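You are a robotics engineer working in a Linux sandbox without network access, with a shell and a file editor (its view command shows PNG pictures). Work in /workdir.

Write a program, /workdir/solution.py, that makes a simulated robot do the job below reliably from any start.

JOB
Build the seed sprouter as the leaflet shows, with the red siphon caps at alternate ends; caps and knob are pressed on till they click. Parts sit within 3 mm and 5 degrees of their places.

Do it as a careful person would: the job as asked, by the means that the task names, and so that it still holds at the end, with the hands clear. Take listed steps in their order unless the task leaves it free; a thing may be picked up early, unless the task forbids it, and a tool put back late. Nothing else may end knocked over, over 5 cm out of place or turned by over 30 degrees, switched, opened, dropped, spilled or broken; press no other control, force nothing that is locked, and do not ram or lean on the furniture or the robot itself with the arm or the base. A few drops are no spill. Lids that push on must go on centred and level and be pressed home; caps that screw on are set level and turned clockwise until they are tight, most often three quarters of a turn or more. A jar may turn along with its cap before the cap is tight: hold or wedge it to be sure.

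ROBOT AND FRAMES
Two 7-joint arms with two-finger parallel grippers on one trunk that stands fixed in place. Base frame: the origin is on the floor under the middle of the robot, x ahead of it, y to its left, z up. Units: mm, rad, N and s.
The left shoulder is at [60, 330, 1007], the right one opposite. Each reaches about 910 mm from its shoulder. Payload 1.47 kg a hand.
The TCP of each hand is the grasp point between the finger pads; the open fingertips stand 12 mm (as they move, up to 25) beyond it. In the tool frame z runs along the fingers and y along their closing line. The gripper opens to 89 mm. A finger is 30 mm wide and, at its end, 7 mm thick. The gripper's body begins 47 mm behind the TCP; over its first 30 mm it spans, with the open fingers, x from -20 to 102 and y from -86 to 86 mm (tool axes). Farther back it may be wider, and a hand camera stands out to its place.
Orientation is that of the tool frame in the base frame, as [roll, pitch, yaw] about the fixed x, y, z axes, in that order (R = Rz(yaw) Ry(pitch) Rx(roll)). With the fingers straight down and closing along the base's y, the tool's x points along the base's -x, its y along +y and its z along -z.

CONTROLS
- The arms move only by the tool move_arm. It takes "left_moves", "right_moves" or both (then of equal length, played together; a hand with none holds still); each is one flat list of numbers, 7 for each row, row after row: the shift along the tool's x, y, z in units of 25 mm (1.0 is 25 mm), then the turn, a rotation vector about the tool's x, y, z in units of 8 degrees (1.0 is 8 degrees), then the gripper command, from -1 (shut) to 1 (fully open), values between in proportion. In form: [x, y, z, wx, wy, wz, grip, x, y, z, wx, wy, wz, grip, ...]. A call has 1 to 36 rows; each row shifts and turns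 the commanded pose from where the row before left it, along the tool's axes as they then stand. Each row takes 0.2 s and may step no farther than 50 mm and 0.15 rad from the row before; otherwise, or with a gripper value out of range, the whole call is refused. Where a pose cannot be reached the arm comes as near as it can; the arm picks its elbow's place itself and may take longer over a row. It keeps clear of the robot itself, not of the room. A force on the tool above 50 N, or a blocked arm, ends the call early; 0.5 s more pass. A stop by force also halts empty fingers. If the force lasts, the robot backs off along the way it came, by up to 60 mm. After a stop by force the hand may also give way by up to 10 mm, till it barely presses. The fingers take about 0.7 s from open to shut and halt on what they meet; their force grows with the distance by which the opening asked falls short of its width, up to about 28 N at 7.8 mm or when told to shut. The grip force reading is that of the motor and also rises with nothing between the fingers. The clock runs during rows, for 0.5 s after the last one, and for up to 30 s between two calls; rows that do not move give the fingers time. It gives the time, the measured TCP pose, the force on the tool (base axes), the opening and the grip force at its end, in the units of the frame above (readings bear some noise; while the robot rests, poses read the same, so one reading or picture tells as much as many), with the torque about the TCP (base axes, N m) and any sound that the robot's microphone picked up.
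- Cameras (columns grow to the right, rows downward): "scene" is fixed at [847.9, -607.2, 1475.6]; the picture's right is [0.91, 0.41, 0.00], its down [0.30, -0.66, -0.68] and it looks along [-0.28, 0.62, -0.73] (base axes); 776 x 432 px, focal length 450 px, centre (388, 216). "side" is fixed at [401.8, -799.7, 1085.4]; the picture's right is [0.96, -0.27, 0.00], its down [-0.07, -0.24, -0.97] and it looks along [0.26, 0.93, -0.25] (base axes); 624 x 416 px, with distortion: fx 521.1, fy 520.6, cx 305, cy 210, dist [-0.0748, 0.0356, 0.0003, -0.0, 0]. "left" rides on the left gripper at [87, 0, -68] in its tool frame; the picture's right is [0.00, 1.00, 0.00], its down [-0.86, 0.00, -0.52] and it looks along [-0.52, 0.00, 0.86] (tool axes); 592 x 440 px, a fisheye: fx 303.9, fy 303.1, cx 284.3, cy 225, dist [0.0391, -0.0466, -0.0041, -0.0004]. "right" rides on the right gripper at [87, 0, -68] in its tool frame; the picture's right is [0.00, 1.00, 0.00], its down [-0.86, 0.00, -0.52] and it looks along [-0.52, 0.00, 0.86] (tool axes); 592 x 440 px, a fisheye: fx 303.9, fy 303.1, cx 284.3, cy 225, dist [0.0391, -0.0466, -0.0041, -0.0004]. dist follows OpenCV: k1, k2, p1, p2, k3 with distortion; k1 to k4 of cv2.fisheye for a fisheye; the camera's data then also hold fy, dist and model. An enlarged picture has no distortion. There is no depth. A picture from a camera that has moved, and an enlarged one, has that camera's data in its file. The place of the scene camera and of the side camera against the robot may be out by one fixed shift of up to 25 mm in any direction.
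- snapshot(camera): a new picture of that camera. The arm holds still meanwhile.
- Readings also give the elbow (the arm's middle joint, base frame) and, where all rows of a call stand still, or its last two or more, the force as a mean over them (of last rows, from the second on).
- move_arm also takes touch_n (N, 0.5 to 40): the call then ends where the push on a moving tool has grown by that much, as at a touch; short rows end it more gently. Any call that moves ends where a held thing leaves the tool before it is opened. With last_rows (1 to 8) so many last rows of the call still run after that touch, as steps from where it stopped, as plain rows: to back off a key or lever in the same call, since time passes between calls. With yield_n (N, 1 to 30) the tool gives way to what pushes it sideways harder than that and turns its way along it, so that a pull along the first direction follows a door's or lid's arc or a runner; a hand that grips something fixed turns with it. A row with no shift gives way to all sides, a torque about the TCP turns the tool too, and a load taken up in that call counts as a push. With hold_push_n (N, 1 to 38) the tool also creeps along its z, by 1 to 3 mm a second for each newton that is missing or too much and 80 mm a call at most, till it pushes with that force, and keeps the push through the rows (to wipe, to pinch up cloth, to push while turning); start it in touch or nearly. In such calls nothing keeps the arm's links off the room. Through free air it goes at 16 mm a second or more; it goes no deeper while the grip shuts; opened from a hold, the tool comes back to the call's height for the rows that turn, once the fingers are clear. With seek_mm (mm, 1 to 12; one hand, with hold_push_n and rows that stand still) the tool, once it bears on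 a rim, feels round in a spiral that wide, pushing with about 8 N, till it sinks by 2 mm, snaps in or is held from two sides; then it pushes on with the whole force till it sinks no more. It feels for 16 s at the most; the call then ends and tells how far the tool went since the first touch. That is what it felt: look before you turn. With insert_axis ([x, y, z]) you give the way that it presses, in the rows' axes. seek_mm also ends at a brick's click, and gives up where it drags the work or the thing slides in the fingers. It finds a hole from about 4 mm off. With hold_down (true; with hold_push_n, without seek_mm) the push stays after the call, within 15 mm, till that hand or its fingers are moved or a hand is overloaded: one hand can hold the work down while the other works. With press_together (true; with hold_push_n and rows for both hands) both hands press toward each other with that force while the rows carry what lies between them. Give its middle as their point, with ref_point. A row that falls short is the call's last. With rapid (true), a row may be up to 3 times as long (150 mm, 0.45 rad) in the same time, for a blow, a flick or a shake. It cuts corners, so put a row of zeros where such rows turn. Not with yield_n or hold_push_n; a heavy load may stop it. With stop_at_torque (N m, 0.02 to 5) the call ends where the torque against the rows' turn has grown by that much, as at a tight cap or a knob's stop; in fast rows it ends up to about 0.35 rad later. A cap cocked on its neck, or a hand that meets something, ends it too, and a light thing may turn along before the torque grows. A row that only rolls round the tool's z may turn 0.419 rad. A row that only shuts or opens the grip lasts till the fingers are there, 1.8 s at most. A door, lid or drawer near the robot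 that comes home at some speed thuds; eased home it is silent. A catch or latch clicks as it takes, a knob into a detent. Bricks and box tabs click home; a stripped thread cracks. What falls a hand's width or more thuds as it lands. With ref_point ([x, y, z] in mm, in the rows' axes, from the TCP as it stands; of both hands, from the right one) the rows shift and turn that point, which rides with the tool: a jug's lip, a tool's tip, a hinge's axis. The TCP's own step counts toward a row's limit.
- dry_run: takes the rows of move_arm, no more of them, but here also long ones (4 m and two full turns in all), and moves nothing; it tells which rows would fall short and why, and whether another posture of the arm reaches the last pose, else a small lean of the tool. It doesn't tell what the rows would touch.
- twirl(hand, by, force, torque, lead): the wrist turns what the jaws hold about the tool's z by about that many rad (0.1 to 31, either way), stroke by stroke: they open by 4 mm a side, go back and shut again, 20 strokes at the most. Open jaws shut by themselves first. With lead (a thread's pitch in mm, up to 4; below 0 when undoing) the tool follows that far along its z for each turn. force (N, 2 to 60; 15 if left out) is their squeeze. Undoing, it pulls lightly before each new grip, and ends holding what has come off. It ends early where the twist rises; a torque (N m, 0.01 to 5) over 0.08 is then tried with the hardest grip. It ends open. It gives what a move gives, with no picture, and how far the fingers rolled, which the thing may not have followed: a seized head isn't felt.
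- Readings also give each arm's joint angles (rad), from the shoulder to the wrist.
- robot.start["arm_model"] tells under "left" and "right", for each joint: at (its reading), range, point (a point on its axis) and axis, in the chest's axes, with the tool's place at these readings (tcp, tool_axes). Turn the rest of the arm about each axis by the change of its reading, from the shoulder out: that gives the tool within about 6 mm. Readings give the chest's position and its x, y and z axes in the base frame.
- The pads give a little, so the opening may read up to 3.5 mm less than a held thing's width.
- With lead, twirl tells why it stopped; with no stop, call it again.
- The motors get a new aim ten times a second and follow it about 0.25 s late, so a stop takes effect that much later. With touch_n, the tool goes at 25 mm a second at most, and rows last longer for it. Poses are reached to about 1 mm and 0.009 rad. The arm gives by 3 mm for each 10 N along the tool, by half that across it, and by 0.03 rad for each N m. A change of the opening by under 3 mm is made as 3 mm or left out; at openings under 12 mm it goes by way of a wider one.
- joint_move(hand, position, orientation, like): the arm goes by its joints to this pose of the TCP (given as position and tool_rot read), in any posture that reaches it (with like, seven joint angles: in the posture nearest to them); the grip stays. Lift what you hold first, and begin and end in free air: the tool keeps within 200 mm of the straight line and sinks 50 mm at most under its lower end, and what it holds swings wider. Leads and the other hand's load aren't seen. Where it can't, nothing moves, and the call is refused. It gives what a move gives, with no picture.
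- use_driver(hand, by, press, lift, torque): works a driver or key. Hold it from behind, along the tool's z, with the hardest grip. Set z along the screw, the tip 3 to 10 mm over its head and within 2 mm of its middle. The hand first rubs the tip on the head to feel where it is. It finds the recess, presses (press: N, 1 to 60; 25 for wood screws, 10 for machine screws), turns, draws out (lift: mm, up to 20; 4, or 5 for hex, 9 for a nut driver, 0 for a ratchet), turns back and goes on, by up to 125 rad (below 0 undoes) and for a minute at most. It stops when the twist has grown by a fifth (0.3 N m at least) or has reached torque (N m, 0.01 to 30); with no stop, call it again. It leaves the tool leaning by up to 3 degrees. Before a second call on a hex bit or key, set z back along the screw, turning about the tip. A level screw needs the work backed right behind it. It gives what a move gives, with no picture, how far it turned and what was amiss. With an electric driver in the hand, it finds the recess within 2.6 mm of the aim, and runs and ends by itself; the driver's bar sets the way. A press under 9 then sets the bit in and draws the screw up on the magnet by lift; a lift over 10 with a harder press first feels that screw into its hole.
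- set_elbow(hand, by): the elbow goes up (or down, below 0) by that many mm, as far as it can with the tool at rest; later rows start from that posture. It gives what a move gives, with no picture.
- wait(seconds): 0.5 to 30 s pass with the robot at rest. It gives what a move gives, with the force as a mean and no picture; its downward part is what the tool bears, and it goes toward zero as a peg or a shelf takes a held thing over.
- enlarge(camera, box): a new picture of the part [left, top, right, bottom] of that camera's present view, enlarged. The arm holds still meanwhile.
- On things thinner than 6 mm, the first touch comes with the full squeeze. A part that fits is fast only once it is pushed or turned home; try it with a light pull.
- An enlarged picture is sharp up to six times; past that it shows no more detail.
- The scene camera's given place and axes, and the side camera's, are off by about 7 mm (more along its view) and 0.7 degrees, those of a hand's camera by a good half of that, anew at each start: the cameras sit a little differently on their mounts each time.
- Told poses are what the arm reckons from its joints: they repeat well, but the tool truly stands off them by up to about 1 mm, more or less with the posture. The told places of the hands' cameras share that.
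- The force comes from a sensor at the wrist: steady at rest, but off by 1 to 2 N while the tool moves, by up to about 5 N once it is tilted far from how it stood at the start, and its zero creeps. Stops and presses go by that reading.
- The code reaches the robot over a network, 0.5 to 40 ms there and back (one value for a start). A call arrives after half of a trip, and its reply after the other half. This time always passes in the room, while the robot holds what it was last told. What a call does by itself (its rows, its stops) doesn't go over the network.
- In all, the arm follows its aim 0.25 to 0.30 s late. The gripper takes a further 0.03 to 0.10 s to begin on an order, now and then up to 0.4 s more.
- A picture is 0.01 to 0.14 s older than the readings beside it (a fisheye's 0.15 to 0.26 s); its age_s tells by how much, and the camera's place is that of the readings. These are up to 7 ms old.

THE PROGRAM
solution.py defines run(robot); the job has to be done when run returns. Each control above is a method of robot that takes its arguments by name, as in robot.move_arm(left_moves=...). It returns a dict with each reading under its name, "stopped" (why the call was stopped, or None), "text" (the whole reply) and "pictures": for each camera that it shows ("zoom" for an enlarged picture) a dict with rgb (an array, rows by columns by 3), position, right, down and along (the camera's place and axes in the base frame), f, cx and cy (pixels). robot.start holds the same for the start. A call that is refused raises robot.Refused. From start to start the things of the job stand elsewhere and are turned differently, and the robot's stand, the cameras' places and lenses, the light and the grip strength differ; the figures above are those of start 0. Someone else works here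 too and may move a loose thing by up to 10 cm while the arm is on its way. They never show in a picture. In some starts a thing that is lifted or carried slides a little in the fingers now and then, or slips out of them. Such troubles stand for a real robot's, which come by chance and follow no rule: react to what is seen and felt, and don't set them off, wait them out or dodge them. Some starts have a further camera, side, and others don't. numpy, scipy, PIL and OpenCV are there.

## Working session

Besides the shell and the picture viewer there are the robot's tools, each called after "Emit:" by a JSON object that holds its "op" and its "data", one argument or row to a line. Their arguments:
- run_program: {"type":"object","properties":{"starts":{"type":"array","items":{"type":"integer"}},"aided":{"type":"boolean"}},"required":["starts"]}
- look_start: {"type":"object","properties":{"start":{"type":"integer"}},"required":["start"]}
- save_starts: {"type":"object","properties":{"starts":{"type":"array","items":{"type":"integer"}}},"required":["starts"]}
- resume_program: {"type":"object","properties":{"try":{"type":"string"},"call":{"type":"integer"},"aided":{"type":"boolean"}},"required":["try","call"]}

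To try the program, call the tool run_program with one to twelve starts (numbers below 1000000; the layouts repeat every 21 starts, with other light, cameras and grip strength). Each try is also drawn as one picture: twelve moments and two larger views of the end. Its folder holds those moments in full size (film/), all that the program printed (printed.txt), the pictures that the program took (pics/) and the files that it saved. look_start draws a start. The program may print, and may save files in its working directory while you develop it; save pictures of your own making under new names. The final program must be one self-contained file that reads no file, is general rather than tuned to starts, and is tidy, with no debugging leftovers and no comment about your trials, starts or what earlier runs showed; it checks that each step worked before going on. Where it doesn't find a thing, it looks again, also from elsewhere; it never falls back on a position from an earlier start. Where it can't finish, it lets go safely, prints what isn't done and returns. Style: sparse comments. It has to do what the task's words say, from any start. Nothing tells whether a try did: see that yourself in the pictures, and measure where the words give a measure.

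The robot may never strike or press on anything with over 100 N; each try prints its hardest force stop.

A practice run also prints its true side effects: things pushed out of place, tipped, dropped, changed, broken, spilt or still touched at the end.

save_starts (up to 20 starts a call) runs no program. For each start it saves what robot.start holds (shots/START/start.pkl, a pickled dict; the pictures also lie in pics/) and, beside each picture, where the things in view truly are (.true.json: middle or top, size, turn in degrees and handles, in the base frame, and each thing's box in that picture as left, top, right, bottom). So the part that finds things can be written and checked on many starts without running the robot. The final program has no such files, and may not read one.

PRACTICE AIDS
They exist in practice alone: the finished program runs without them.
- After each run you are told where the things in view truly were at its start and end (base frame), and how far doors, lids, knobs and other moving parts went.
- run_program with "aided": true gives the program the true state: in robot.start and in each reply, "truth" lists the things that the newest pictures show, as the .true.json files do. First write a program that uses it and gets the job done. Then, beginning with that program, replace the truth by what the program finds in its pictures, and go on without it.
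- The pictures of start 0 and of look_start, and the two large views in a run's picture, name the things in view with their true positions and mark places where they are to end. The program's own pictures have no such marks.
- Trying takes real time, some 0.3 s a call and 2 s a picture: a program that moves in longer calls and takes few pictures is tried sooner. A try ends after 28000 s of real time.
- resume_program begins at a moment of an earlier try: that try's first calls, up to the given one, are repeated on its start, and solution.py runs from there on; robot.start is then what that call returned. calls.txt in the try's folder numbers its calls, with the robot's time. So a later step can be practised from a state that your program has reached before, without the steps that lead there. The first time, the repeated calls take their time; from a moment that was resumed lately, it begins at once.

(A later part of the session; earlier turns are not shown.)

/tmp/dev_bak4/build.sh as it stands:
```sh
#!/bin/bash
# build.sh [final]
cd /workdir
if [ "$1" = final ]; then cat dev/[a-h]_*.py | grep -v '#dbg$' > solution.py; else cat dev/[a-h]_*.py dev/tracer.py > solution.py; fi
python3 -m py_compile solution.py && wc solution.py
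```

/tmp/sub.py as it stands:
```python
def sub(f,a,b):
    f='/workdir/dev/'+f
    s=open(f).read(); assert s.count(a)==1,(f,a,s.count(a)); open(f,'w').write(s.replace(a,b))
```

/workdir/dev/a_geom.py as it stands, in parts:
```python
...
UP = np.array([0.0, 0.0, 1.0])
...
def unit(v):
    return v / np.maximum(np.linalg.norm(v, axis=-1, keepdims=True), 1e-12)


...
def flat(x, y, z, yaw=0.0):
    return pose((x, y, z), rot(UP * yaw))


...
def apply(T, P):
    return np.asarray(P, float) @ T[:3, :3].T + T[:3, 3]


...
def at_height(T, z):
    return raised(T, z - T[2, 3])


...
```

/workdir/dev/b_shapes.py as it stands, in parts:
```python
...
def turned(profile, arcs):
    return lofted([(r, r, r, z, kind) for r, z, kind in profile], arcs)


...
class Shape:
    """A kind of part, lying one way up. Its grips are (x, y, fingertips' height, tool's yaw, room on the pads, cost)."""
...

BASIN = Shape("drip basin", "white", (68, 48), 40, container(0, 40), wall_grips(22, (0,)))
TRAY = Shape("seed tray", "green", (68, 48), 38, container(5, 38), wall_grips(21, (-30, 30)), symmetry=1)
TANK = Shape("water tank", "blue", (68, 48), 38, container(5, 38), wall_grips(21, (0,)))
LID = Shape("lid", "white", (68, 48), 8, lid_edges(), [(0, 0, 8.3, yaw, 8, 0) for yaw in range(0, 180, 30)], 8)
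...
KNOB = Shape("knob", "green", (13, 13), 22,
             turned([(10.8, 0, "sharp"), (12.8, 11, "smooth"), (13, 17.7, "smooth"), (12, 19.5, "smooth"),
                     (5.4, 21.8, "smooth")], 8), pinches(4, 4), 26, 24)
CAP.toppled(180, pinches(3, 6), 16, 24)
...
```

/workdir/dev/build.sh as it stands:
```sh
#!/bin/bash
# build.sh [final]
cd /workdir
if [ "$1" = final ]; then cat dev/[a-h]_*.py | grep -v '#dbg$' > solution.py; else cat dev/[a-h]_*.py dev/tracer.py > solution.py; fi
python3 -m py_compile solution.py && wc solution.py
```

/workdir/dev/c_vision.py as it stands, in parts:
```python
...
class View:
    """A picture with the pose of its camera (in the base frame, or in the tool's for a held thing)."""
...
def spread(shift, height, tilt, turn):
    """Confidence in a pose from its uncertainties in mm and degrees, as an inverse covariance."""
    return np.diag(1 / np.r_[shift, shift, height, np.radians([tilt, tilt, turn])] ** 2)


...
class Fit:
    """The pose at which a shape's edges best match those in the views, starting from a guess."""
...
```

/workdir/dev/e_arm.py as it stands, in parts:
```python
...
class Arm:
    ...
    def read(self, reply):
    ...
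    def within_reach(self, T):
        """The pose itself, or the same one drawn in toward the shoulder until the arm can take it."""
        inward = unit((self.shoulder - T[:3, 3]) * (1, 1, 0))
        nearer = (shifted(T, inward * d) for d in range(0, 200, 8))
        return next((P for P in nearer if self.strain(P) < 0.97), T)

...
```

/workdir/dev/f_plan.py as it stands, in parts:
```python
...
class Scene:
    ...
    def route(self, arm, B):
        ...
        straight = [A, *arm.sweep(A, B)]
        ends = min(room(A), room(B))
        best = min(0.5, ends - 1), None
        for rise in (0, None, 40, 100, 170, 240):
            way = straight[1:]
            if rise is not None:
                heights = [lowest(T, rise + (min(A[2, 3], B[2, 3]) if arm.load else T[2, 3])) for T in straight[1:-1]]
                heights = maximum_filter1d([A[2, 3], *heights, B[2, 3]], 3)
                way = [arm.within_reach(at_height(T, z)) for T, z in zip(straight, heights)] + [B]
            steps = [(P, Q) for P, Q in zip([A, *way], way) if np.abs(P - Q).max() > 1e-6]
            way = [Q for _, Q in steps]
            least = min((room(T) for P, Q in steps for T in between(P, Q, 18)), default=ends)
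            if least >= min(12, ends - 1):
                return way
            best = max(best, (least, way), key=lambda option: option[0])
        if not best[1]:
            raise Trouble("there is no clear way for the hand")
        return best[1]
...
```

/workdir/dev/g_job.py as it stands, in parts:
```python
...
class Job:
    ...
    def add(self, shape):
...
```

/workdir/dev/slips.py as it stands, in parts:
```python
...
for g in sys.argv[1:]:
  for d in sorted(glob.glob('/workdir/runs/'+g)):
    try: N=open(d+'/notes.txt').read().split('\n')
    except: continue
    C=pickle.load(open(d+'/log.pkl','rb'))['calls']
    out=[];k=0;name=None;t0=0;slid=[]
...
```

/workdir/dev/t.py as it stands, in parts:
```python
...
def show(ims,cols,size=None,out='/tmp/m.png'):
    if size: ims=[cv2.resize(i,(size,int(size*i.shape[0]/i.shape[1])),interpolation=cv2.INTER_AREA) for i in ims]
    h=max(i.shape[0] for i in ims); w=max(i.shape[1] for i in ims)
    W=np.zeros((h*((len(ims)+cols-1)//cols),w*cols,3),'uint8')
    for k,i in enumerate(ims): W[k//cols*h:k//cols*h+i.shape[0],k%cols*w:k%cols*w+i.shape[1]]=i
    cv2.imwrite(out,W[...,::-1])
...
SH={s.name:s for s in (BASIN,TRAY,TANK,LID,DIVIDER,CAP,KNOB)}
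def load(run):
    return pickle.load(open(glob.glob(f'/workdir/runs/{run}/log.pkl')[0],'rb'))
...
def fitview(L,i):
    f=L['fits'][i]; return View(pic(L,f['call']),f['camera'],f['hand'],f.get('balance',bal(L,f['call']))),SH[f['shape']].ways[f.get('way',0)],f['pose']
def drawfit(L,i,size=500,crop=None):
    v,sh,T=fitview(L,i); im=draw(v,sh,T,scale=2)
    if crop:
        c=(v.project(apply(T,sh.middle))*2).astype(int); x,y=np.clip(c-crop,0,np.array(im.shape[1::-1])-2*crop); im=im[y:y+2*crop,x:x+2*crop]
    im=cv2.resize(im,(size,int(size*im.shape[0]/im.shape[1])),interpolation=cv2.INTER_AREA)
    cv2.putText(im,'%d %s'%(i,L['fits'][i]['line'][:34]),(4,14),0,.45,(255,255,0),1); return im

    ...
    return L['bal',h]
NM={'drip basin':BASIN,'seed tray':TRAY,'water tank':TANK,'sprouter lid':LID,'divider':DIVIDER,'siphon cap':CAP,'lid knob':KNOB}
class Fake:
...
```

```bash
cd /workdir; cat > /tmp/e1.py <<'E'
exec(open('/tmp/sub.py').read())
sub('f_plan.py','''                way = [arm.within_reach(at_height(T, z)) for T, z in zip(straight, heights)] + [B]
''','''                climb, descent = ([(T, z) for z in np.arange(T[2, 3] + 40, top - 20, 40)]
                                  for T, top in ((A, heights[0]), (B, heights[-1])))
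                way = [arm.within_reach(at_height(T, z)) for T, z in [*climb, *zip(straight, heights), *descent[::-1]]] + [B]
''')
E
python3 /tmp/e1.py; python3 /tmp/r1.py | tail -1
cat > dev/ends.py <<'E'
"ends.py globs: last true poses seen in aided runs, relative to the basin"
import sys,glob,pickle,numpy as np
for g in sys.argv[1:]:
  for d in sorted(glob.glob('/workdir/runs/'+g)):
    C=pickle.load(open(d+'/log.pkl','rb'))['calls']
    T=[c[2]['truth'] for c in C if c[2].get('truth')]
    last={}
    for tr in T[-25:]:
        for t in tr:
            if 'yaw' in t and t['name'] in('drip basin','seed tray','water tank','sprouter lid','lid knob'): last[t['name'],round(t['centre'][2]/10)]=t
    b=[t for k,t in last.items() if k[0]=='drip basin']
    if not b: print(d,'no basin'); continue
    b=b[-1]
    out=[]
    for k,t in sorted(last.items(),key=lambda kt:kt[0][1]):
        dx=np.subtract(t['centre'],b['centre'])
        if np.hypot(*dx[:2])<10 and dx[2]>5 and t['centre'][2]<945: out.append('%s(%d,%d,z%d,%+d°)'%(t['name'].split()[-1],dx[0],dx[1],t['centre'][2],(t['yaw']-b['yaw']+90)%180-90))
    print(d.split('/')[-1],' '.join(out))
E
python3 dev/ends.py '027_*'
```

```text
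11
027_start117 tray(-1,0,z810,+0°) tray(-1,0,z843,+0°) tray(-1,-1,z876,+0°) tank(-2,-1,z909,+0°) lid(-2,-2,z931,+0°) knob(-2,-2,z942,-28°)
027_start118 tray(-1,0,z810,+0°) tray(-1,0,z843,+0°) tray(-2,0,z876,+0°) tank(-2,0,z909,+0°) lid(-2,0,z931,+0°) knob(-2,0,z942,-62°)
027_start119 tray(-1,0,z810,+0°) tray(-1,0,z843,+1°) tray(-1,0,z876,+1°) tank(-1,-1,z909,+1°) lid(-2,0,z931,+1°) knob(-2,0,z942,+25°)
027_start120 tray(0,1,z810,+0°) tray(0,1,z843,+0°) tray(-1,0,z876,+0°) tank(0,-1,z909,+0°) lid(0,-1,z931,+0°) knob(0,-1,z942,+2°)
027_start121 tray(0,-1,z810,+0°) tray(0,0,z843,+0°) tray(-1,-1,z876,+0°) tank(-2,-1,z909,+0°) lid(-2,-1,z931,+0°) knob(-2,-1,z942,-70°)
027_start122 tray(0,0,z810,+0°) tray(0,0,z843,+0°) tray(-1,0,z876,+0°) tank(-1,-1,z909,+0°) lid(-2,0,z931,+0°) knob(-2,0,z942,-8°)
027_start123 tray(-1,-1,z810,+0°) tray(-1,-1,z843,+0°) tray(-2,-1,z876,+1°) tank(-2,-2,z909,+1°) lid(-2,-1,z931,+1°) knob(-2,-1,z942,+75°)
027_start124 tray(-1,1,z810,+0°) tray(-1,1,z843,+0°) tray(-2,0,z876,+0°) tank(-2,0,z909,+0°) lid(-2,-1,z931,+0°) knob(-2,-1,z942,-44°)
027_start126 tray(0,0,z810,-1°) tray(0,0,z843,-1°) tray(0,0,z876,-1°) tank(0,-1,z909,-1°) lid(-1,-1,z931,-1°) knob(-1,-1,z942,-40°)
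027_start127 tray(-1,0,z810,+0°) tray(-1,0,z843,+1°) tray(-1,0,z876,+0°) tank(-2,-1,z909,+0°) lid(-3,-1,z931,+0°) knob(-3,-1,z942,-18°)
027_start128 tray(1,-1,z810,+0°) tray(2,-1,z843,+0°) tray(1,-1,z876,+0°) tank(1,-1,z909,+0°) lid(0,-2,z931,+0°) knob(0,-2,z942,+6°)
027_start17 tray(-1,1,z810,+0°) tray(-1,0,z843,+0°) tray(-1,0,z876,+0°) tank(-1,0,z909,+0°) lid(-1,0,z931,+0°) knob(-1,0,z942,-3°)
```

```bash
cd /workdir; cat > /tmp/b1.py <<'E'
import sys,glob,pickle,re,numpy as np,collections
np.set_printoptions(precision=2,suppress=True,linewidth=170)
E=collections.defaultdict(list); P=collections.defaultdict(list)
for d in sorted(glob.glob('/workdir/runs/02[347]_*')):
    try: L=pickle.load(open(d+'/log.pkl','rb'))
    except: continue
    C=L['calls']; first={}
    for f in L['fits']:
        w=f['line'].split()
        if w[1]!='stack': continue
        c=C[f['call']]; h=c[1]['camera']; p=f['pose'][:3,3]
        T=[t for t in c[2].get('truth',[]) if t['size'][0]>100 and abs(t.get('foot_top_z',[0])[0]-p[2])<5 and np.hypot(*(t['centre'][:2]-p[:2]))<10]
        if not T: continue
        e=p[:2]-T[0]['centre'][:2]; lev=round((p[2]-756)/34)
        E[h,lev].append(e)
        if h in first: P[h,lev].append(e-first[h])
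        else: first[h]=e
for k in sorted(E): print(k,len(E[k]),np.mean(E[k],0),np.std(E[k],0),'rel',len(P[k]),np.mean(P[k],0) if P[k] else '',np.std(P[k],0) if P[k] else '')
E
python3 /tmp/b1.py; grep -h -E " (plumb|stack|touch|pressed) " runs/027_start127/notes.txt | cut -c1-150
```

```text
47 stack drip basin 0.64 161 [589.4 50.7 755.7] [0.3 0.0 -0.2 0.1 0.1 0.0] <6>
59 touch seed tray [0.8 -0.4 0.2] [-0.4 0.0 0.0]
59 pressed seed tray True [0.8 -0.4 0.2] [-0.4 0.0 0.0]
59 plumb [-0.0 -0.0]
79 stack seed tray 0.75 148 [589.5 52.4 791.6] [1.6 -0.1 1.0 0.2 -0.2 0.2] <13>
84 touch divider [0.9 0.1 -1.1] [0.2 -0.5 0.8]
84 pressed divider True [0.9 0.1 -1.1] [0.2 -0.5 0.8]
100 stack seed tray 0.67 137 [589.1 50.8 790.7] [-1.5 0.4 -0.9 0.1 0.1 0.2] <20>
107 touch siphon cap [0.5 -0.3 0.5] [0.6 0.0 0.2]
113 pressed siphon cap True [-0.3 0.3 -0.9] [0.5 -0.3 0.1]
121 stack seed tray 0.70 159 [588.8 51.3 790.6] [0.5 0.4 -0.1 0.1 0.1 0.1] <25>
150 stack seed tray 0.71 162 [588.9 50.9 790.9] [-1.8 1.0 0.2 -0.1 0.1 0.1] <28>
163 touch seed tray [0.0 0.1 -0.5] [0.1 -0.4 0.5]
163 pressed seed tray True [0.0 0.1 -0.5] [0.1 -0.4 0.5]
163 plumb [0.5 -0.1]
181 stack seed tray 0.74 148 [589.8 52.4 825.0] [-1.7 0.4 1.1 -0.1 0.2 0.0] <35>
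186 touch divider [-0.1 -0.5 -1.9] [-0.1 -0.8 1.2]
186 pressed divider True [-0.1 -0.5 -1.9] [-0.1 -0.8 1.2]
202 stack seed tray 0.71 135 [589.8 52.0 824.8] [0.4 0.0 -0.2 0.0 -0.0 0.0] <42>
207 touch siphon cap [0.4 0.6 0.9] [0.2 -0.7 0.8]
213 pressed siphon cap True [0.2 0.0 -0.6] [0.5 0.3 3.0]
222 stack seed tray 0.67 138 [588.9 50.1 823.8] [1.8 -0.9 -1.0 -0.1 -0.1 -0.0] <47>
236 touch seed tray [0.3 -0.3 0.2] [0.3 0.1 0.1]
236 pressed seed tray True [0.3 -0.3 0.2] [0.3 0.1 0.1]
236 plumb [0.5 0.6]
253 stack seed tray 0.71 148 [590.0 51.9 857.6] [1.2 -0.6 0.8 0.1 -0.1 0.2] <54>
259 touch divider [-0.2 -0.1 -1.4] [0.1 -0.8 0.8]
259 pressed divider True [-0.2 -0.1 -1.4] [0.1 -0.8 0.8]
276 stack seed tray 0.76 129 [589.0 50.6 857.4] [-1.3 1.1 -0.2 0.1 0.1 0.0] <61>
281 touch siphon cap [0.4 -0.3 0.6] [0.3 0.0 0.1]
287 pressed siphon cap True [0.2 0.3 -0.9] [0.2 0.2 -0.2]
295 stack seed tray 0.72 158 [588.7 51.4 857.0] [0.8 0.3 -0.3 0.1 0.2 -0.3] <66>
308 touch water tank [0.5 -0.5 -0.2] [0.0 -0.2 0.2]
308 pressed water tank True [0.5 -0.5 -0.2] [0.0 -0.2 0.2]
308 plumb [0.8 -0.6]
317 stack water tank 0.64 157 [590.1 52.1 890.5] [-1.3 0.7 0.4 0.1 0.2 -0.2] <72>
349 stack water tank 0.70 160 [590.3 52.1 890.8] [0.8 0.6 0.3 -0.1 0.2 -0.1] <75>
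368 touch lid [0.5 0.2 -0.1] [0.0 -0.8 0.8]
368 pressed lid True [0.5 0.2 -0.1] [0.0 -0.8 0.8]
368 plumb [-0.8 0.3]
386 stack lid 0.75 69 [589.7 52.5 923.5] [0.1 -0.2 -0.3 0.1 -0.2 0.3] <82>
391 touch knob [-0.2 -0.7 3.3] [-0.3 -1.0 1.3]
399 pressed knob True [-0.5 -1.0 1.8] [-0.3 -1.1 0.8]
399 plumb [-0.2 -0.1]Traceback (most recent call last):
  File "/tmp/b1.py", line 12, in <module>
    T=[t for t in c[2].get('truth',[]) if t['size'][0]>100 and abs(t.get('foot_top_z',[0])[0]-p[2])<5 and np.hypot(*(t['centre'][:2]-p[:2]))<10]
                                          ~^^^^^^^^
KeyError: 'size'
```

```bash
cd /workdir; sed -i "s/if t\['size'\]\[0\]>100/if t.get('size',[0])[0]>100/" /tmp/b1.py; python3 /tmp/b1.py; python3 - <<'E'
import pickle
C=pickle.load(open('/workdir/runs/027_start127/log.pkl','rb'))['calls']
prev={}
for i,c in enumerate(C):
    for t in c[2].get('truth',[]):
        if 'yaw' in t and abs(t['centre'][0]-590)<8 and abs(t['centre'][1]-52)<8 and t['size'][0]>100:
            k=(t['name'],round(t['centre'][2]/8))
            if prev.get(k)!=t['centre']: print(i,t['name'],t['centre'])
            prev[k]=t['centre']
E
```

```text
('left', 0) 35 [-0.39 -0.13] [1.   0.63] rel 5 [-0.01  0.09] [0.31 0.22]
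('left', 1) 46 [-0.27 -0.07] [0.55 0.77] rel 46 [0.1  0.08] [0.83 0.69]
('left', 2) 45 [-0.2  -0.07] [0.57 0.68] rel 45 [0.13 0.09] [0.86 0.69]
('left', 3) 39 [-0.2  -0.16] [0.74 0.64] rel 39 [0.27 0.08] [0.83 0.67]
('left', 4) 21 [-0.06  0.08] [0.67 0.58] rel 21 [0.38 0.18] [0.85 0.49]
('left', 5) 2 [-0.2 -0. ] [0.31 0.09] rel 2 [ 0.39 -0.43] [0.46 0.15]
('right', 1) 50 [-0.04  0.05] [0.61 0.62] rel 22 [-0.05  0.  ] [0.43 0.7 ]
('right', 2) 47 [-0.15 -0.  ] [0.62 0.62] rel 47 [-0.12 -0.11] [0.46 0.46]
('right', 3) 45 [-0.12 -0.05] [0.53 0.5 ] rel 45 [-0.15 -0.05] [0.43 0.51]
('right', 4) 9 [-0.01 -0.04] [0.55 0.45] rel 9 [-0.23  0.06] [0.45 0.38]
('right', 5) 25 [0.07 0.01] [0.48 0.54] rel 25 [ 0.06 -0.05] [0.48 0.52]
36 drip basin [590.0, 52.0, 790.0]
38 drip basin [590.0, 52.0, 776.0]
53 seed tray [591.0, 52.0, 840.0]
55 seed tray [590.0, 52.0, 840.0]
56 seed tray [590.0, 52.0, 820.0]
58 seed tray [591.0, 52.0, 810.0]
59 seed tray [589.0, 52.0, 810.0]
60 seed tray [590.0, 52.0, 810.0]
61 seed tray [589.0, 52.0, 810.0]
83 seed tray [590.0, 52.0, 810.0]
110 seed tray [591.0, 52.0, 810.0]
112 seed tray [590.0, 52.0, 810.0]
157 seed tray [588.0, 52.0, 869.0]
159 seed tray [588.0, 51.0, 875.0]
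160 seed tray [589.0, 52.0, 874.0]
161 seed tray [590.0, 52.0, 853.0]
162 seed tray [590.0, 52.0, 843.0]
185 seed tray [589.0, 52.0, 843.0]
206 seed tray [590.0, 52.0, 843.0]
212 seed tray [590.0, 51.0, 843.0]
229 seed tray [587.0, 50.0, 904.0]
230 seed tray [587.0, 51.0, 904.0]
231 seed tray [587.0, 50.0, 906.0]
232 seed tray [589.0, 51.0, 906.0]
233 seed tray [589.0, 52.0, 885.0]
234 seed tray [590.0, 51.0, 886.0]
235 seed tray [590.0, 51.0, 876.0]
236 seed tray [590.0, 52.0, 876.0]
285 seed tray [590.0, 51.0, 876.0]
286 seed tray [590.0, 52.0, 843.0]
286 seed tray [590.0, 52.0, 876.0]
302 water tank [588.0, 52.0, 938.0]
304 water tank [588.0, 52.0, 939.0]
305 water tank [589.0, 52.0, 939.0]
306 water tank [589.0, 52.0, 919.0]
307 water tank [590.0, 52.0, 909.0]
359 sprouter lid [583.0, 53.0, 958.0]
361 sprouter lid [583.0, 53.0, 961.0]
362 sprouter lid [590.0, 51.0, 962.0]
363 sprouter lid [590.0, 51.0, 943.0]
364 sprouter lid [590.0, 52.0, 941.0]
365 sprouter lid [590.0, 51.0, 942.0]
366 sprouter lid [590.0, 52.0, 942.0]
367 sprouter lid [590.0, 52.0, 931.0]
368 sprouter lid [589.0, 51.0, 931.0]
369 sprouter lid [590.0, 52.0, 932.0]
370 sprouter lid [590.0, 52.0, 931.0]
390 seed tray [589.0, 52.0, 876.0]
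390 water tank [589.0, 51.0, 909.0]
390 sprouter lid [588.0, 51.0, 931.0]
391 seed tray [590.0, 52.0, 876.0]
392 seed tray [589.0, 52.0, 876.0]
393 seed tray [590.0, 52.0, 876.0]
394 seed tray [589.0, 52.0, 876.0]
395 seed tray [590.0, 52.0, 876.0]
396 sprouter lid [589.0, 51.0, 931.0]
397 drip basin [591.0, 52.0, 776.0]
398 sprouter lid [588.0, 51.0, 931.0]
399 sprouter lid [589.0, 51.0, 931.0]
400 sprouter lid [589.0, 52.0, 931.0]
401 sprouter lid [588.0, 51.0, 931.0]
```

```bash
cd /workdir; cat > /tmp/b2.py <<'E'
exec(open('/workdir/dev/t.py').read())
import collections
E=collections.defaultdict(list)
for d in sorted(glob.glob('/workdir/runs/02[347]_*')):
    try: L=pickle.load(open(d+'/log.pkl','rb'))
    except: continue
    C=L['calls']; k=0
    for f in L['fits']:
        w=f['line'].split()
        if w[1] not in('load','refit'): continue
        if w[1]=='load': k+=1
        c=C[f['call']]; h=c[1]['camera']; sh=SH[f['shape']].ways[f['way']]; p=apply(f['pose'],sh.middle)
        T=[t for t in c[2].get('truth',[]) if NM.get(t['name']) is sh and np.linalg.norm(t['centre']-p)<8]
        if not T: continue
        R=f['camera'][:3,:3]; fw=unit(-R[:,1]*(1,1,0)); rt=np.cross(fw,UP)
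        e=p-T[0]['centre']
        E[sh.name,w[1],(k%2 if w[1]=='load' else 0)].append(np.r_[e,e@fw,e@rt])
for k in sorted(E): print(k,len(E[k]),np.mean(E[k],0),np.std(E[k],0))
E
python3 /tmp/b2.py; grep -E " (load knob|refit knob|take knob)" runs/027_start12[1-7]/notes.txt | cut -c1-170
```

```text
('divider', 'load', 0) 91 [-0.31  0.02  0.36 -0.32 -0.01] [0.55 0.51 1.34 0.54 0.51]
('divider', 'load', 1) 91 [-0.5   0.03 -0.15 -0.53 -0.02] [0.59 0.5  1.3  0.57 0.5 ]
('divider', 'refit', 0) 185 [-0.49  0.03 -0.47 -0.53 -0.03] [0.57 0.58 0.97 0.53 0.58]
('drip basin', 'load', 0) 30 [ 0.01  0.1   0.24 -0.02 -0.03] [0.51 0.59 0.47 0.59 0.52]
('drip basin', 'load', 1) 30 [ 0.08  0.09  0.55  0.06 -0.02] [0.61 0.58 1.2  0.69 0.48]
('drip basin', 'refit', 0) 98 [-0.04 -0.03  0.18  0.1   0.09] [0.63 0.76 0.45 0.8  0.56]
('knob', 'load', 0) 32 [ 0.71  0.71  1.73  1.06 -0.12] [0.51 0.59 0.53 0.5  0.48]
('knob', 'load', 1) 32 [ 0.51  0.52  1.25  0.78 -0.13] [0.61 0.61 0.88 0.64 0.49]
('knob', 'refit', 0) 64 [-0.15 -0.07  0.89 -0.07 -0.08] [0.63 0.63 0.62 0.71 0.56]
('lid', 'load', 0) 41 [-0.07  0.05 -4.41 -0.03 -0.04] [0.47 0.56 0.5  0.53 0.51]
('lid', 'load', 1) 41 [-0.08  0.03 -4.26 -0.04 -0.01] [0.48 0.53 0.88 0.53 0.49]
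('lid', 'refit', 0) 111 [-0.03 -0.16 -4.19  0.02  0.15] [0.62 0.62 0.48 0.62 0.63]
('seed tray', 'load', 0) 93 [-0.1  -0.03 -0.08 -0.06  0.06] [0.52 0.7  0.56 0.72 0.49]
('seed tray', 'load', 1) 92 [-0.06 -0.08  0.19  0.06  0.05] [0.51 0.62 0.87 0.63 0.49]
('seed tray', 'refit', 0) 209 [-0.03 -0.23  0.07 -0.04  0.13] [0.54 0.76 0.47 0.8  0.51]
('siphon cap', 'load', 0) 108 [ 0.02  0.1   0.68  0.53 -0.  ] [0.54 0.78 0.58 0.59 0.52]
('siphon cap', 'load', 1) 108 [-0.04 -0.03  0.2   0.1   0.  ] [0.49 0.63 0.58 0.61 0.52]
('siphon cap', 'refit', 0) 339 [-0.05 -0.1   0.53  0.15  0.04] [0.58 0.62 0.53 0.59 0.61]
('water tank', 'load', 0) 27 [ 0.01 -0.07  0.07  0.09  0.08] [0.58 0.55 0.46 0.56 0.56]
('water tank', 'load', 1) 27 [ 0.   -0.05  0.49  0.07  0.06] [0.58 0.55 1.92 0.56 0.56]
('water tank', 'refit', 0) 56 [ 0.09 -0.24  0.05  0.01  0.09] [0.59 0.7  0.45 0.71 0.62]
runs/027_start121/notes.txt:362 refit knob 0 0.63 40 [664.7 -192.1 756.0] [-0.3 -0.6 -3.0 -0.1 -0.2 0.0] <89>
runs/027_start121/notes.txt:362 take knob right 0.39 [664.6 -192.3 785.2]
runs/027_start121/notes.txt:364 refit knob 0 0.73 40 [665.7 -191.8 756.6] [1.0 0.3 0.6 -0.3 -0.4 -0.0] <90>
runs/027_start121/notes.txt:373 load knob 0.67 49.88 38 25.30 [0.6 -0.2 -0.4 -0.2 0.2 -0.0] <92>
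runs/027_start121/notes.txt:373 load knob 0.71 57.44 38 25.30 [0.8 -0.2 -0.7 0.3 0.6 -0.0] <93>
runs/027_start122/notes.txt:384 refit knob 0 0.73 38 [818.0 -286.4 757.2] [1.8 -1.2 -1.2 0.2 -0.6 0.0] <82>
runs/027_start122/notes.txt:384 take knob right 16.44 [814.7 -286.4 789.3]
runs/027_start122/notes.txt:386 refit knob 0 0.60 40 [817.7 -286.7 757.5] [-0.3 -0.3 0.2 0.2 0.2 -0.0] <83>
runs/027_start122/notes.txt:395 load knob 0.63 36.07 40 25.90 [1.1 0.0 -0.7 -0.1 1.7 -0.0] <85>
runs/027_start122/notes.txt:395 load knob 0.72 56.16 38 25.90 [2.0 0.1 -1.4 0.1 0.0 0.0] <86>
runs/027_start123/notes.txt:470 refit knob 0 0.63 40 [564.1 -187.6 756.6] [-1.4 -2.4 -5.5 0.0 0.7 -0.1] <96>
runs/027_start123/notes.txt:470 take knob right 0.22 [564.1 -187.7 785.8]
runs/027_start123/notes.txt:472 refit knob 0 0.71 40 [565.1 -187.3 757.2] [1.0 0.4 0.6 0.0 -0.4 -0.0] <97>
runs/027_start123/notes.txt:480 load knob 0.69 57.18 39 25.60 [0.7 -0.1 -0.3 -0.1 0.2 -0.0] <99>
runs/027_start123/notes.txt:480 load knob 0.70 59.74 39 25.60 [0.8 -0.1 -0.4 -0.1 0.6 -0.0] <100>
runs/027_start124/notes.txt:373 refit knob 0 0.73 38 [706.6 -224.5 758.7] [0.8 0.4 2.7 0.4 0.6 -0.0] <85>
runs/027_start124/notes.txt:373 take knob right 7.90 [707.1 -224.4 789.6]
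runs/027_start124/notes.txt:375 refit knob 0 0.67 40 [707.2 -223.6 757.3] [0.6 0.9 -1.4 0.0 -0.7 -0.0] <86>
runs/027_start124/notes.txt:384 load knob 0.69 54.83 39 25.20 [-0.0 -0.1 -0.4 0.1 0.2 -0.0] <88>
runs/027_start124/notes.txt:384 load knob 0.69 57.40 39 25.20 [0.1 -0.1 -0.6 0.1 -0.0 -0.0] <89>
runs/027_start126/notes.txt:343 refit knob 0 0.69 38 [815.2 -297.4 757.0] [-0.1 -0.7 -0.2 0.5 -0.3 0.0] <79>
runs/027_start126/notes.txt:343 take knob right 16.57 [811.8 -297.5 789.1]
runs/027_start126/notes.txt:345 refit knob 0 0.61 38 [815.7 -297.5 756.8] [0.5 -0.1 -0.2 -0.2 0.2 -0.0] <80>
runs/027_start126/notes.txt:354 load knob 0.61 30.90 40 25.50 [0.0 -0.0 -1.1 0.2 1.7 0.2] <82>
runs/027_start126/notes.txt:354 load knob 0.72 57.96 38 25.50 [1.0 0.0 -1.9 0.3 -0.0 0.1] <83>
runs/027_start127/notes.txt:376 refit knob 0 0.72 40 [635.4 -255.2 757.1] [0.4 -1.6 -0.1 0.1 -0.5 0.0] <80>
runs/027_start127/notes.txt:376 take knob right 8.32 [635.6 -255.0 788.0]
runs/027_start127/notes.txt:378 refit knob 0 0.64 40 [635.3 -255.1 757.1] [-0.1 0.1 -0.0 -0.1 -0.1 0.0] <81>
runs/027_start127/notes.txt:387 load knob 0.67 37.15 38 25.60 [1.1 -0.0 -1.0 -0.2 0.6 -0.1] <83>
runs/027_start127/notes.txt:387 load knob 0.70 58.46 39 25.60 [1.2 0.0 -1.2 0.3 1.8 0.1] <84>
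```

```bash
cd /workdir; cat > /tmp/b3.py <<'E'
exec(open('/workdir/dev/t.py').read())
ims=[]
for r,i in (('027_start127',84),('027_start123',100),('027_start126',83),('027_start127',81),('027_start123',97),('027_start124',89)):
    L=load(r); ims.append(drawfit(L,i,560))
show(ims,3)
E
python3 /tmp/b3.py
```

```text
(no output)
```

View /tmp/m.png

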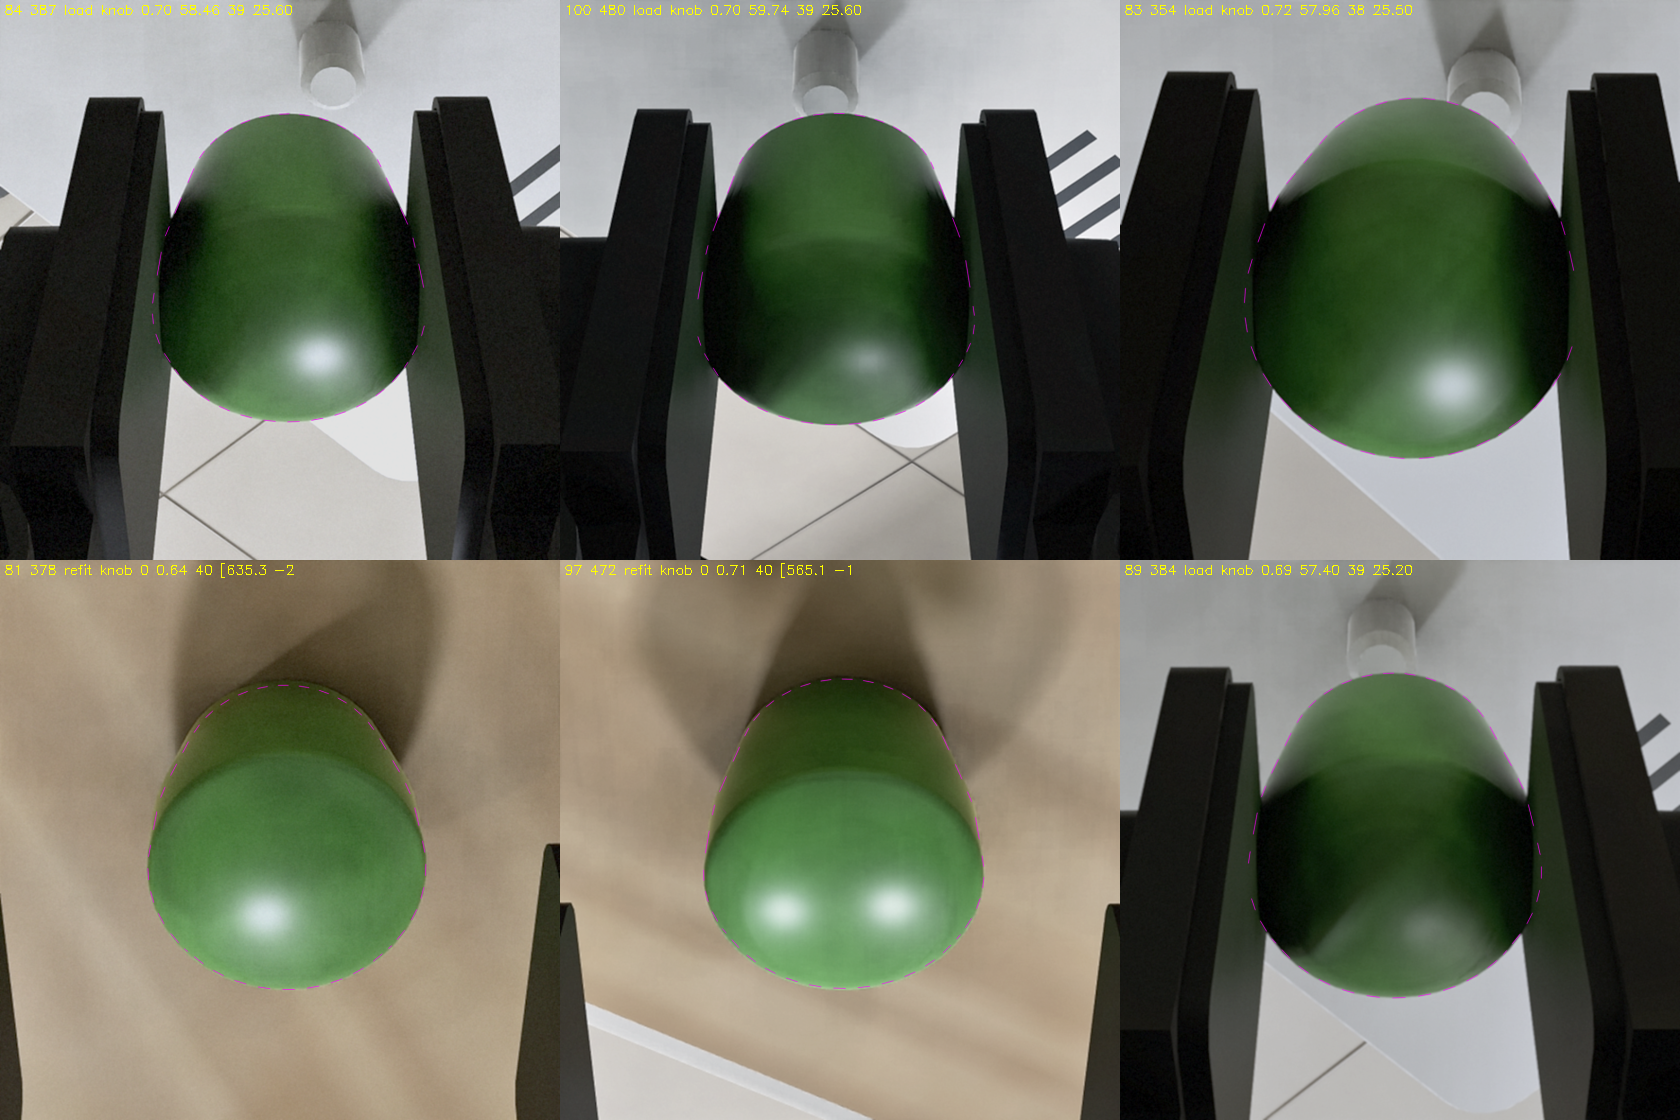

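```bash
cd /workdir; cat > /tmp/b4.py <<'E'
exec(open('/workdir/dev/t.py').read())
S=[]
for d in sorted(glob.glob('/workdir/runs/02[347]_*')):
    try: L=pickle.load(open(d+'/log.pkl','rb'))
    except: continue
    C=L['calls']; seen=set()
    for i,f in list(enumerate(L['fits']))[::-1]:
        w=f['line'].split()
        if w[1] not in('load','refit') or f['shape']!='knob' or f['way'] or w[1] in seen: continue
        seen.add(w[1])
        p=apply(f['pose'],KNOB.middle)
        T=[t for t in C[f['call']][2].get('truth',[]) if t['name']=='lid knob' and np.linalg.norm(t['centre']-p)<8]
        if T: S.append((w[1],fitview(L,i)[0],f['pose'],np.array(T[0]['centre']),T[0]['size']))
print(len(S),S[0][4])
pickle.dump([(a,v.picture,v.camera,v.hand,v.balance,P,c) for a,v,P,c,_ in S],open('/tmp/knobs.pkl','wb'))
E
python3 /tmp/b4.py; cat > /tmp/b5.py <<'E'
exec(open('/workdir/dev/t.py').read())
S=[(a,View(p,c,h,b),P,t) for a,p,c,h,b,P,t in pickle.load(open('/tmp/knobs.pkl','rb'))]
def ev(prof):
    sh=Shape('knob','green',(13,13),22,turned([(r,z,'smooth' if z else 'sharp') for r,z in prof],8))
    out={}
    for a,v,P,t in S:
        f=Fit([v],sh,flat(*P[:3,3]) if a=='refit' else P,spread(4,4,0.3,.5),(3,1.5,1),tries=10)
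        fw=unit(-v.camera[:3,1]*(1,1,0)); e=apply(f.pose,sh.middle)-t
        out.setdefault(a,[]).append((e@fw,e[2],f.score,f.merit))
    print(prof); [print('   ',a,np.mean(x,0),np.std(x,0)[:2]) for a,x in out.items()]
ev([(10.8,0),(12.8,11),(13,17.7),(12,19.5),(5.4,21.8)])
ev([(11,0),(12.8,11),(13,17.7),(12,19.5),(5.4,21.8)])
ev([(11,0),(13,11),(13,18),(12,19.7),(5.4,22)])
ev([(11.2,0),(13,11),(13,18),(12,19.7),(5.4,22)])
ev([(11,0),(13,12),(13,18),(12,20),(6,22)])
ev([(11.2,0),(13,12),(13,18),(12,20),(6,22)])
ev([(11.05,0),(13,13),(13,17.6),(11.7,20),(6,22)])
E
python3 /tmp/b5.py
```

```text
54 [26.0, 26.0, 22.0]
[(10.8, 0), (12.8, 11), (13, 17.7), (12, 19.5), (5.4, 21.8)]
    load [ 1.08  1.79  0.7  57.35] [0.41 0.53]
    refit [ 1.11  2.38  0.71 53.32] [0.66 0.61]
[(11, 0), (12.8, 11), (13, 17.7), (12, 19.5), (5.4, 21.8)]
    load [ 0.54  1.3   0.68 53.87] [0.4 0.5]
    refit [ 0.57  1.72  0.75 57.23] [0.64 0.55]
[(11, 0), (13, 11), (13, 18), (12, 19.7), (5.4, 22)]
    load [ 0.2   0.78  0.69 55.14] [0.41 0.48]
    refit [ 0.26  1.11  0.75 59.17] [0.61 0.51]
[(11.2, 0), (13, 11), (13, 18), (12, 19.7), (5.4, 22)]
    load [-0.32  0.31  0.66 50.91] [0.41 0.46]
    refit [-0.17  0.59  0.76 60.1 ] [0.63 0.5 ]
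[(11, 0), (13, 12), (13, 18), (12, 20), (6, 22)]
    load [-0.16  0.19  0.67 52.07] [0.46 0.55]
    refit [ 0.18  0.82  0.75 57.86] [0.63 0.6 ]
[(11.2, 0), (13, 12), (13, 18), (12, 20), (6, 22)]
    load [-0.75 -0.37  0.63 48.18] [0.46 0.51]
    refit [-0.24  0.31  0.74 55.99] [0.61 0.53]
[(11.05, 0), (13, 13), (13, 17.6), (11.7, 20), (6, 22)]
    load [ 0.12  0.75  0.62 47.37] [0.44 0.6 ]
    refit [ 0.42  1.51  0.71 53.77] [0.62 0.58]
```

```bash
cd /workdir; cat > /tmp/e2.py <<'E'
exec(open('/tmp/sub.py').read())
sub('b_shapes.py','''turned([(10.8, 0, "sharp"), (12.8, 11, "smooth"), (13, 17.7, "smooth"), (12, 19.5, "smooth"),
                     (5.4, 21.8, "smooth")], 8)''','''turned([(11.1, 0, "sharp"), (12.95, 11, "smooth"), (13, 18, "smooth"), (12, 19.8, "smooth"),
                     (5.4, 22, "smooth")], 8)''')
E
python3 /tmp/e2.py; dev/build.sh
```

```text
 1815 11339 88791 solution.py
```

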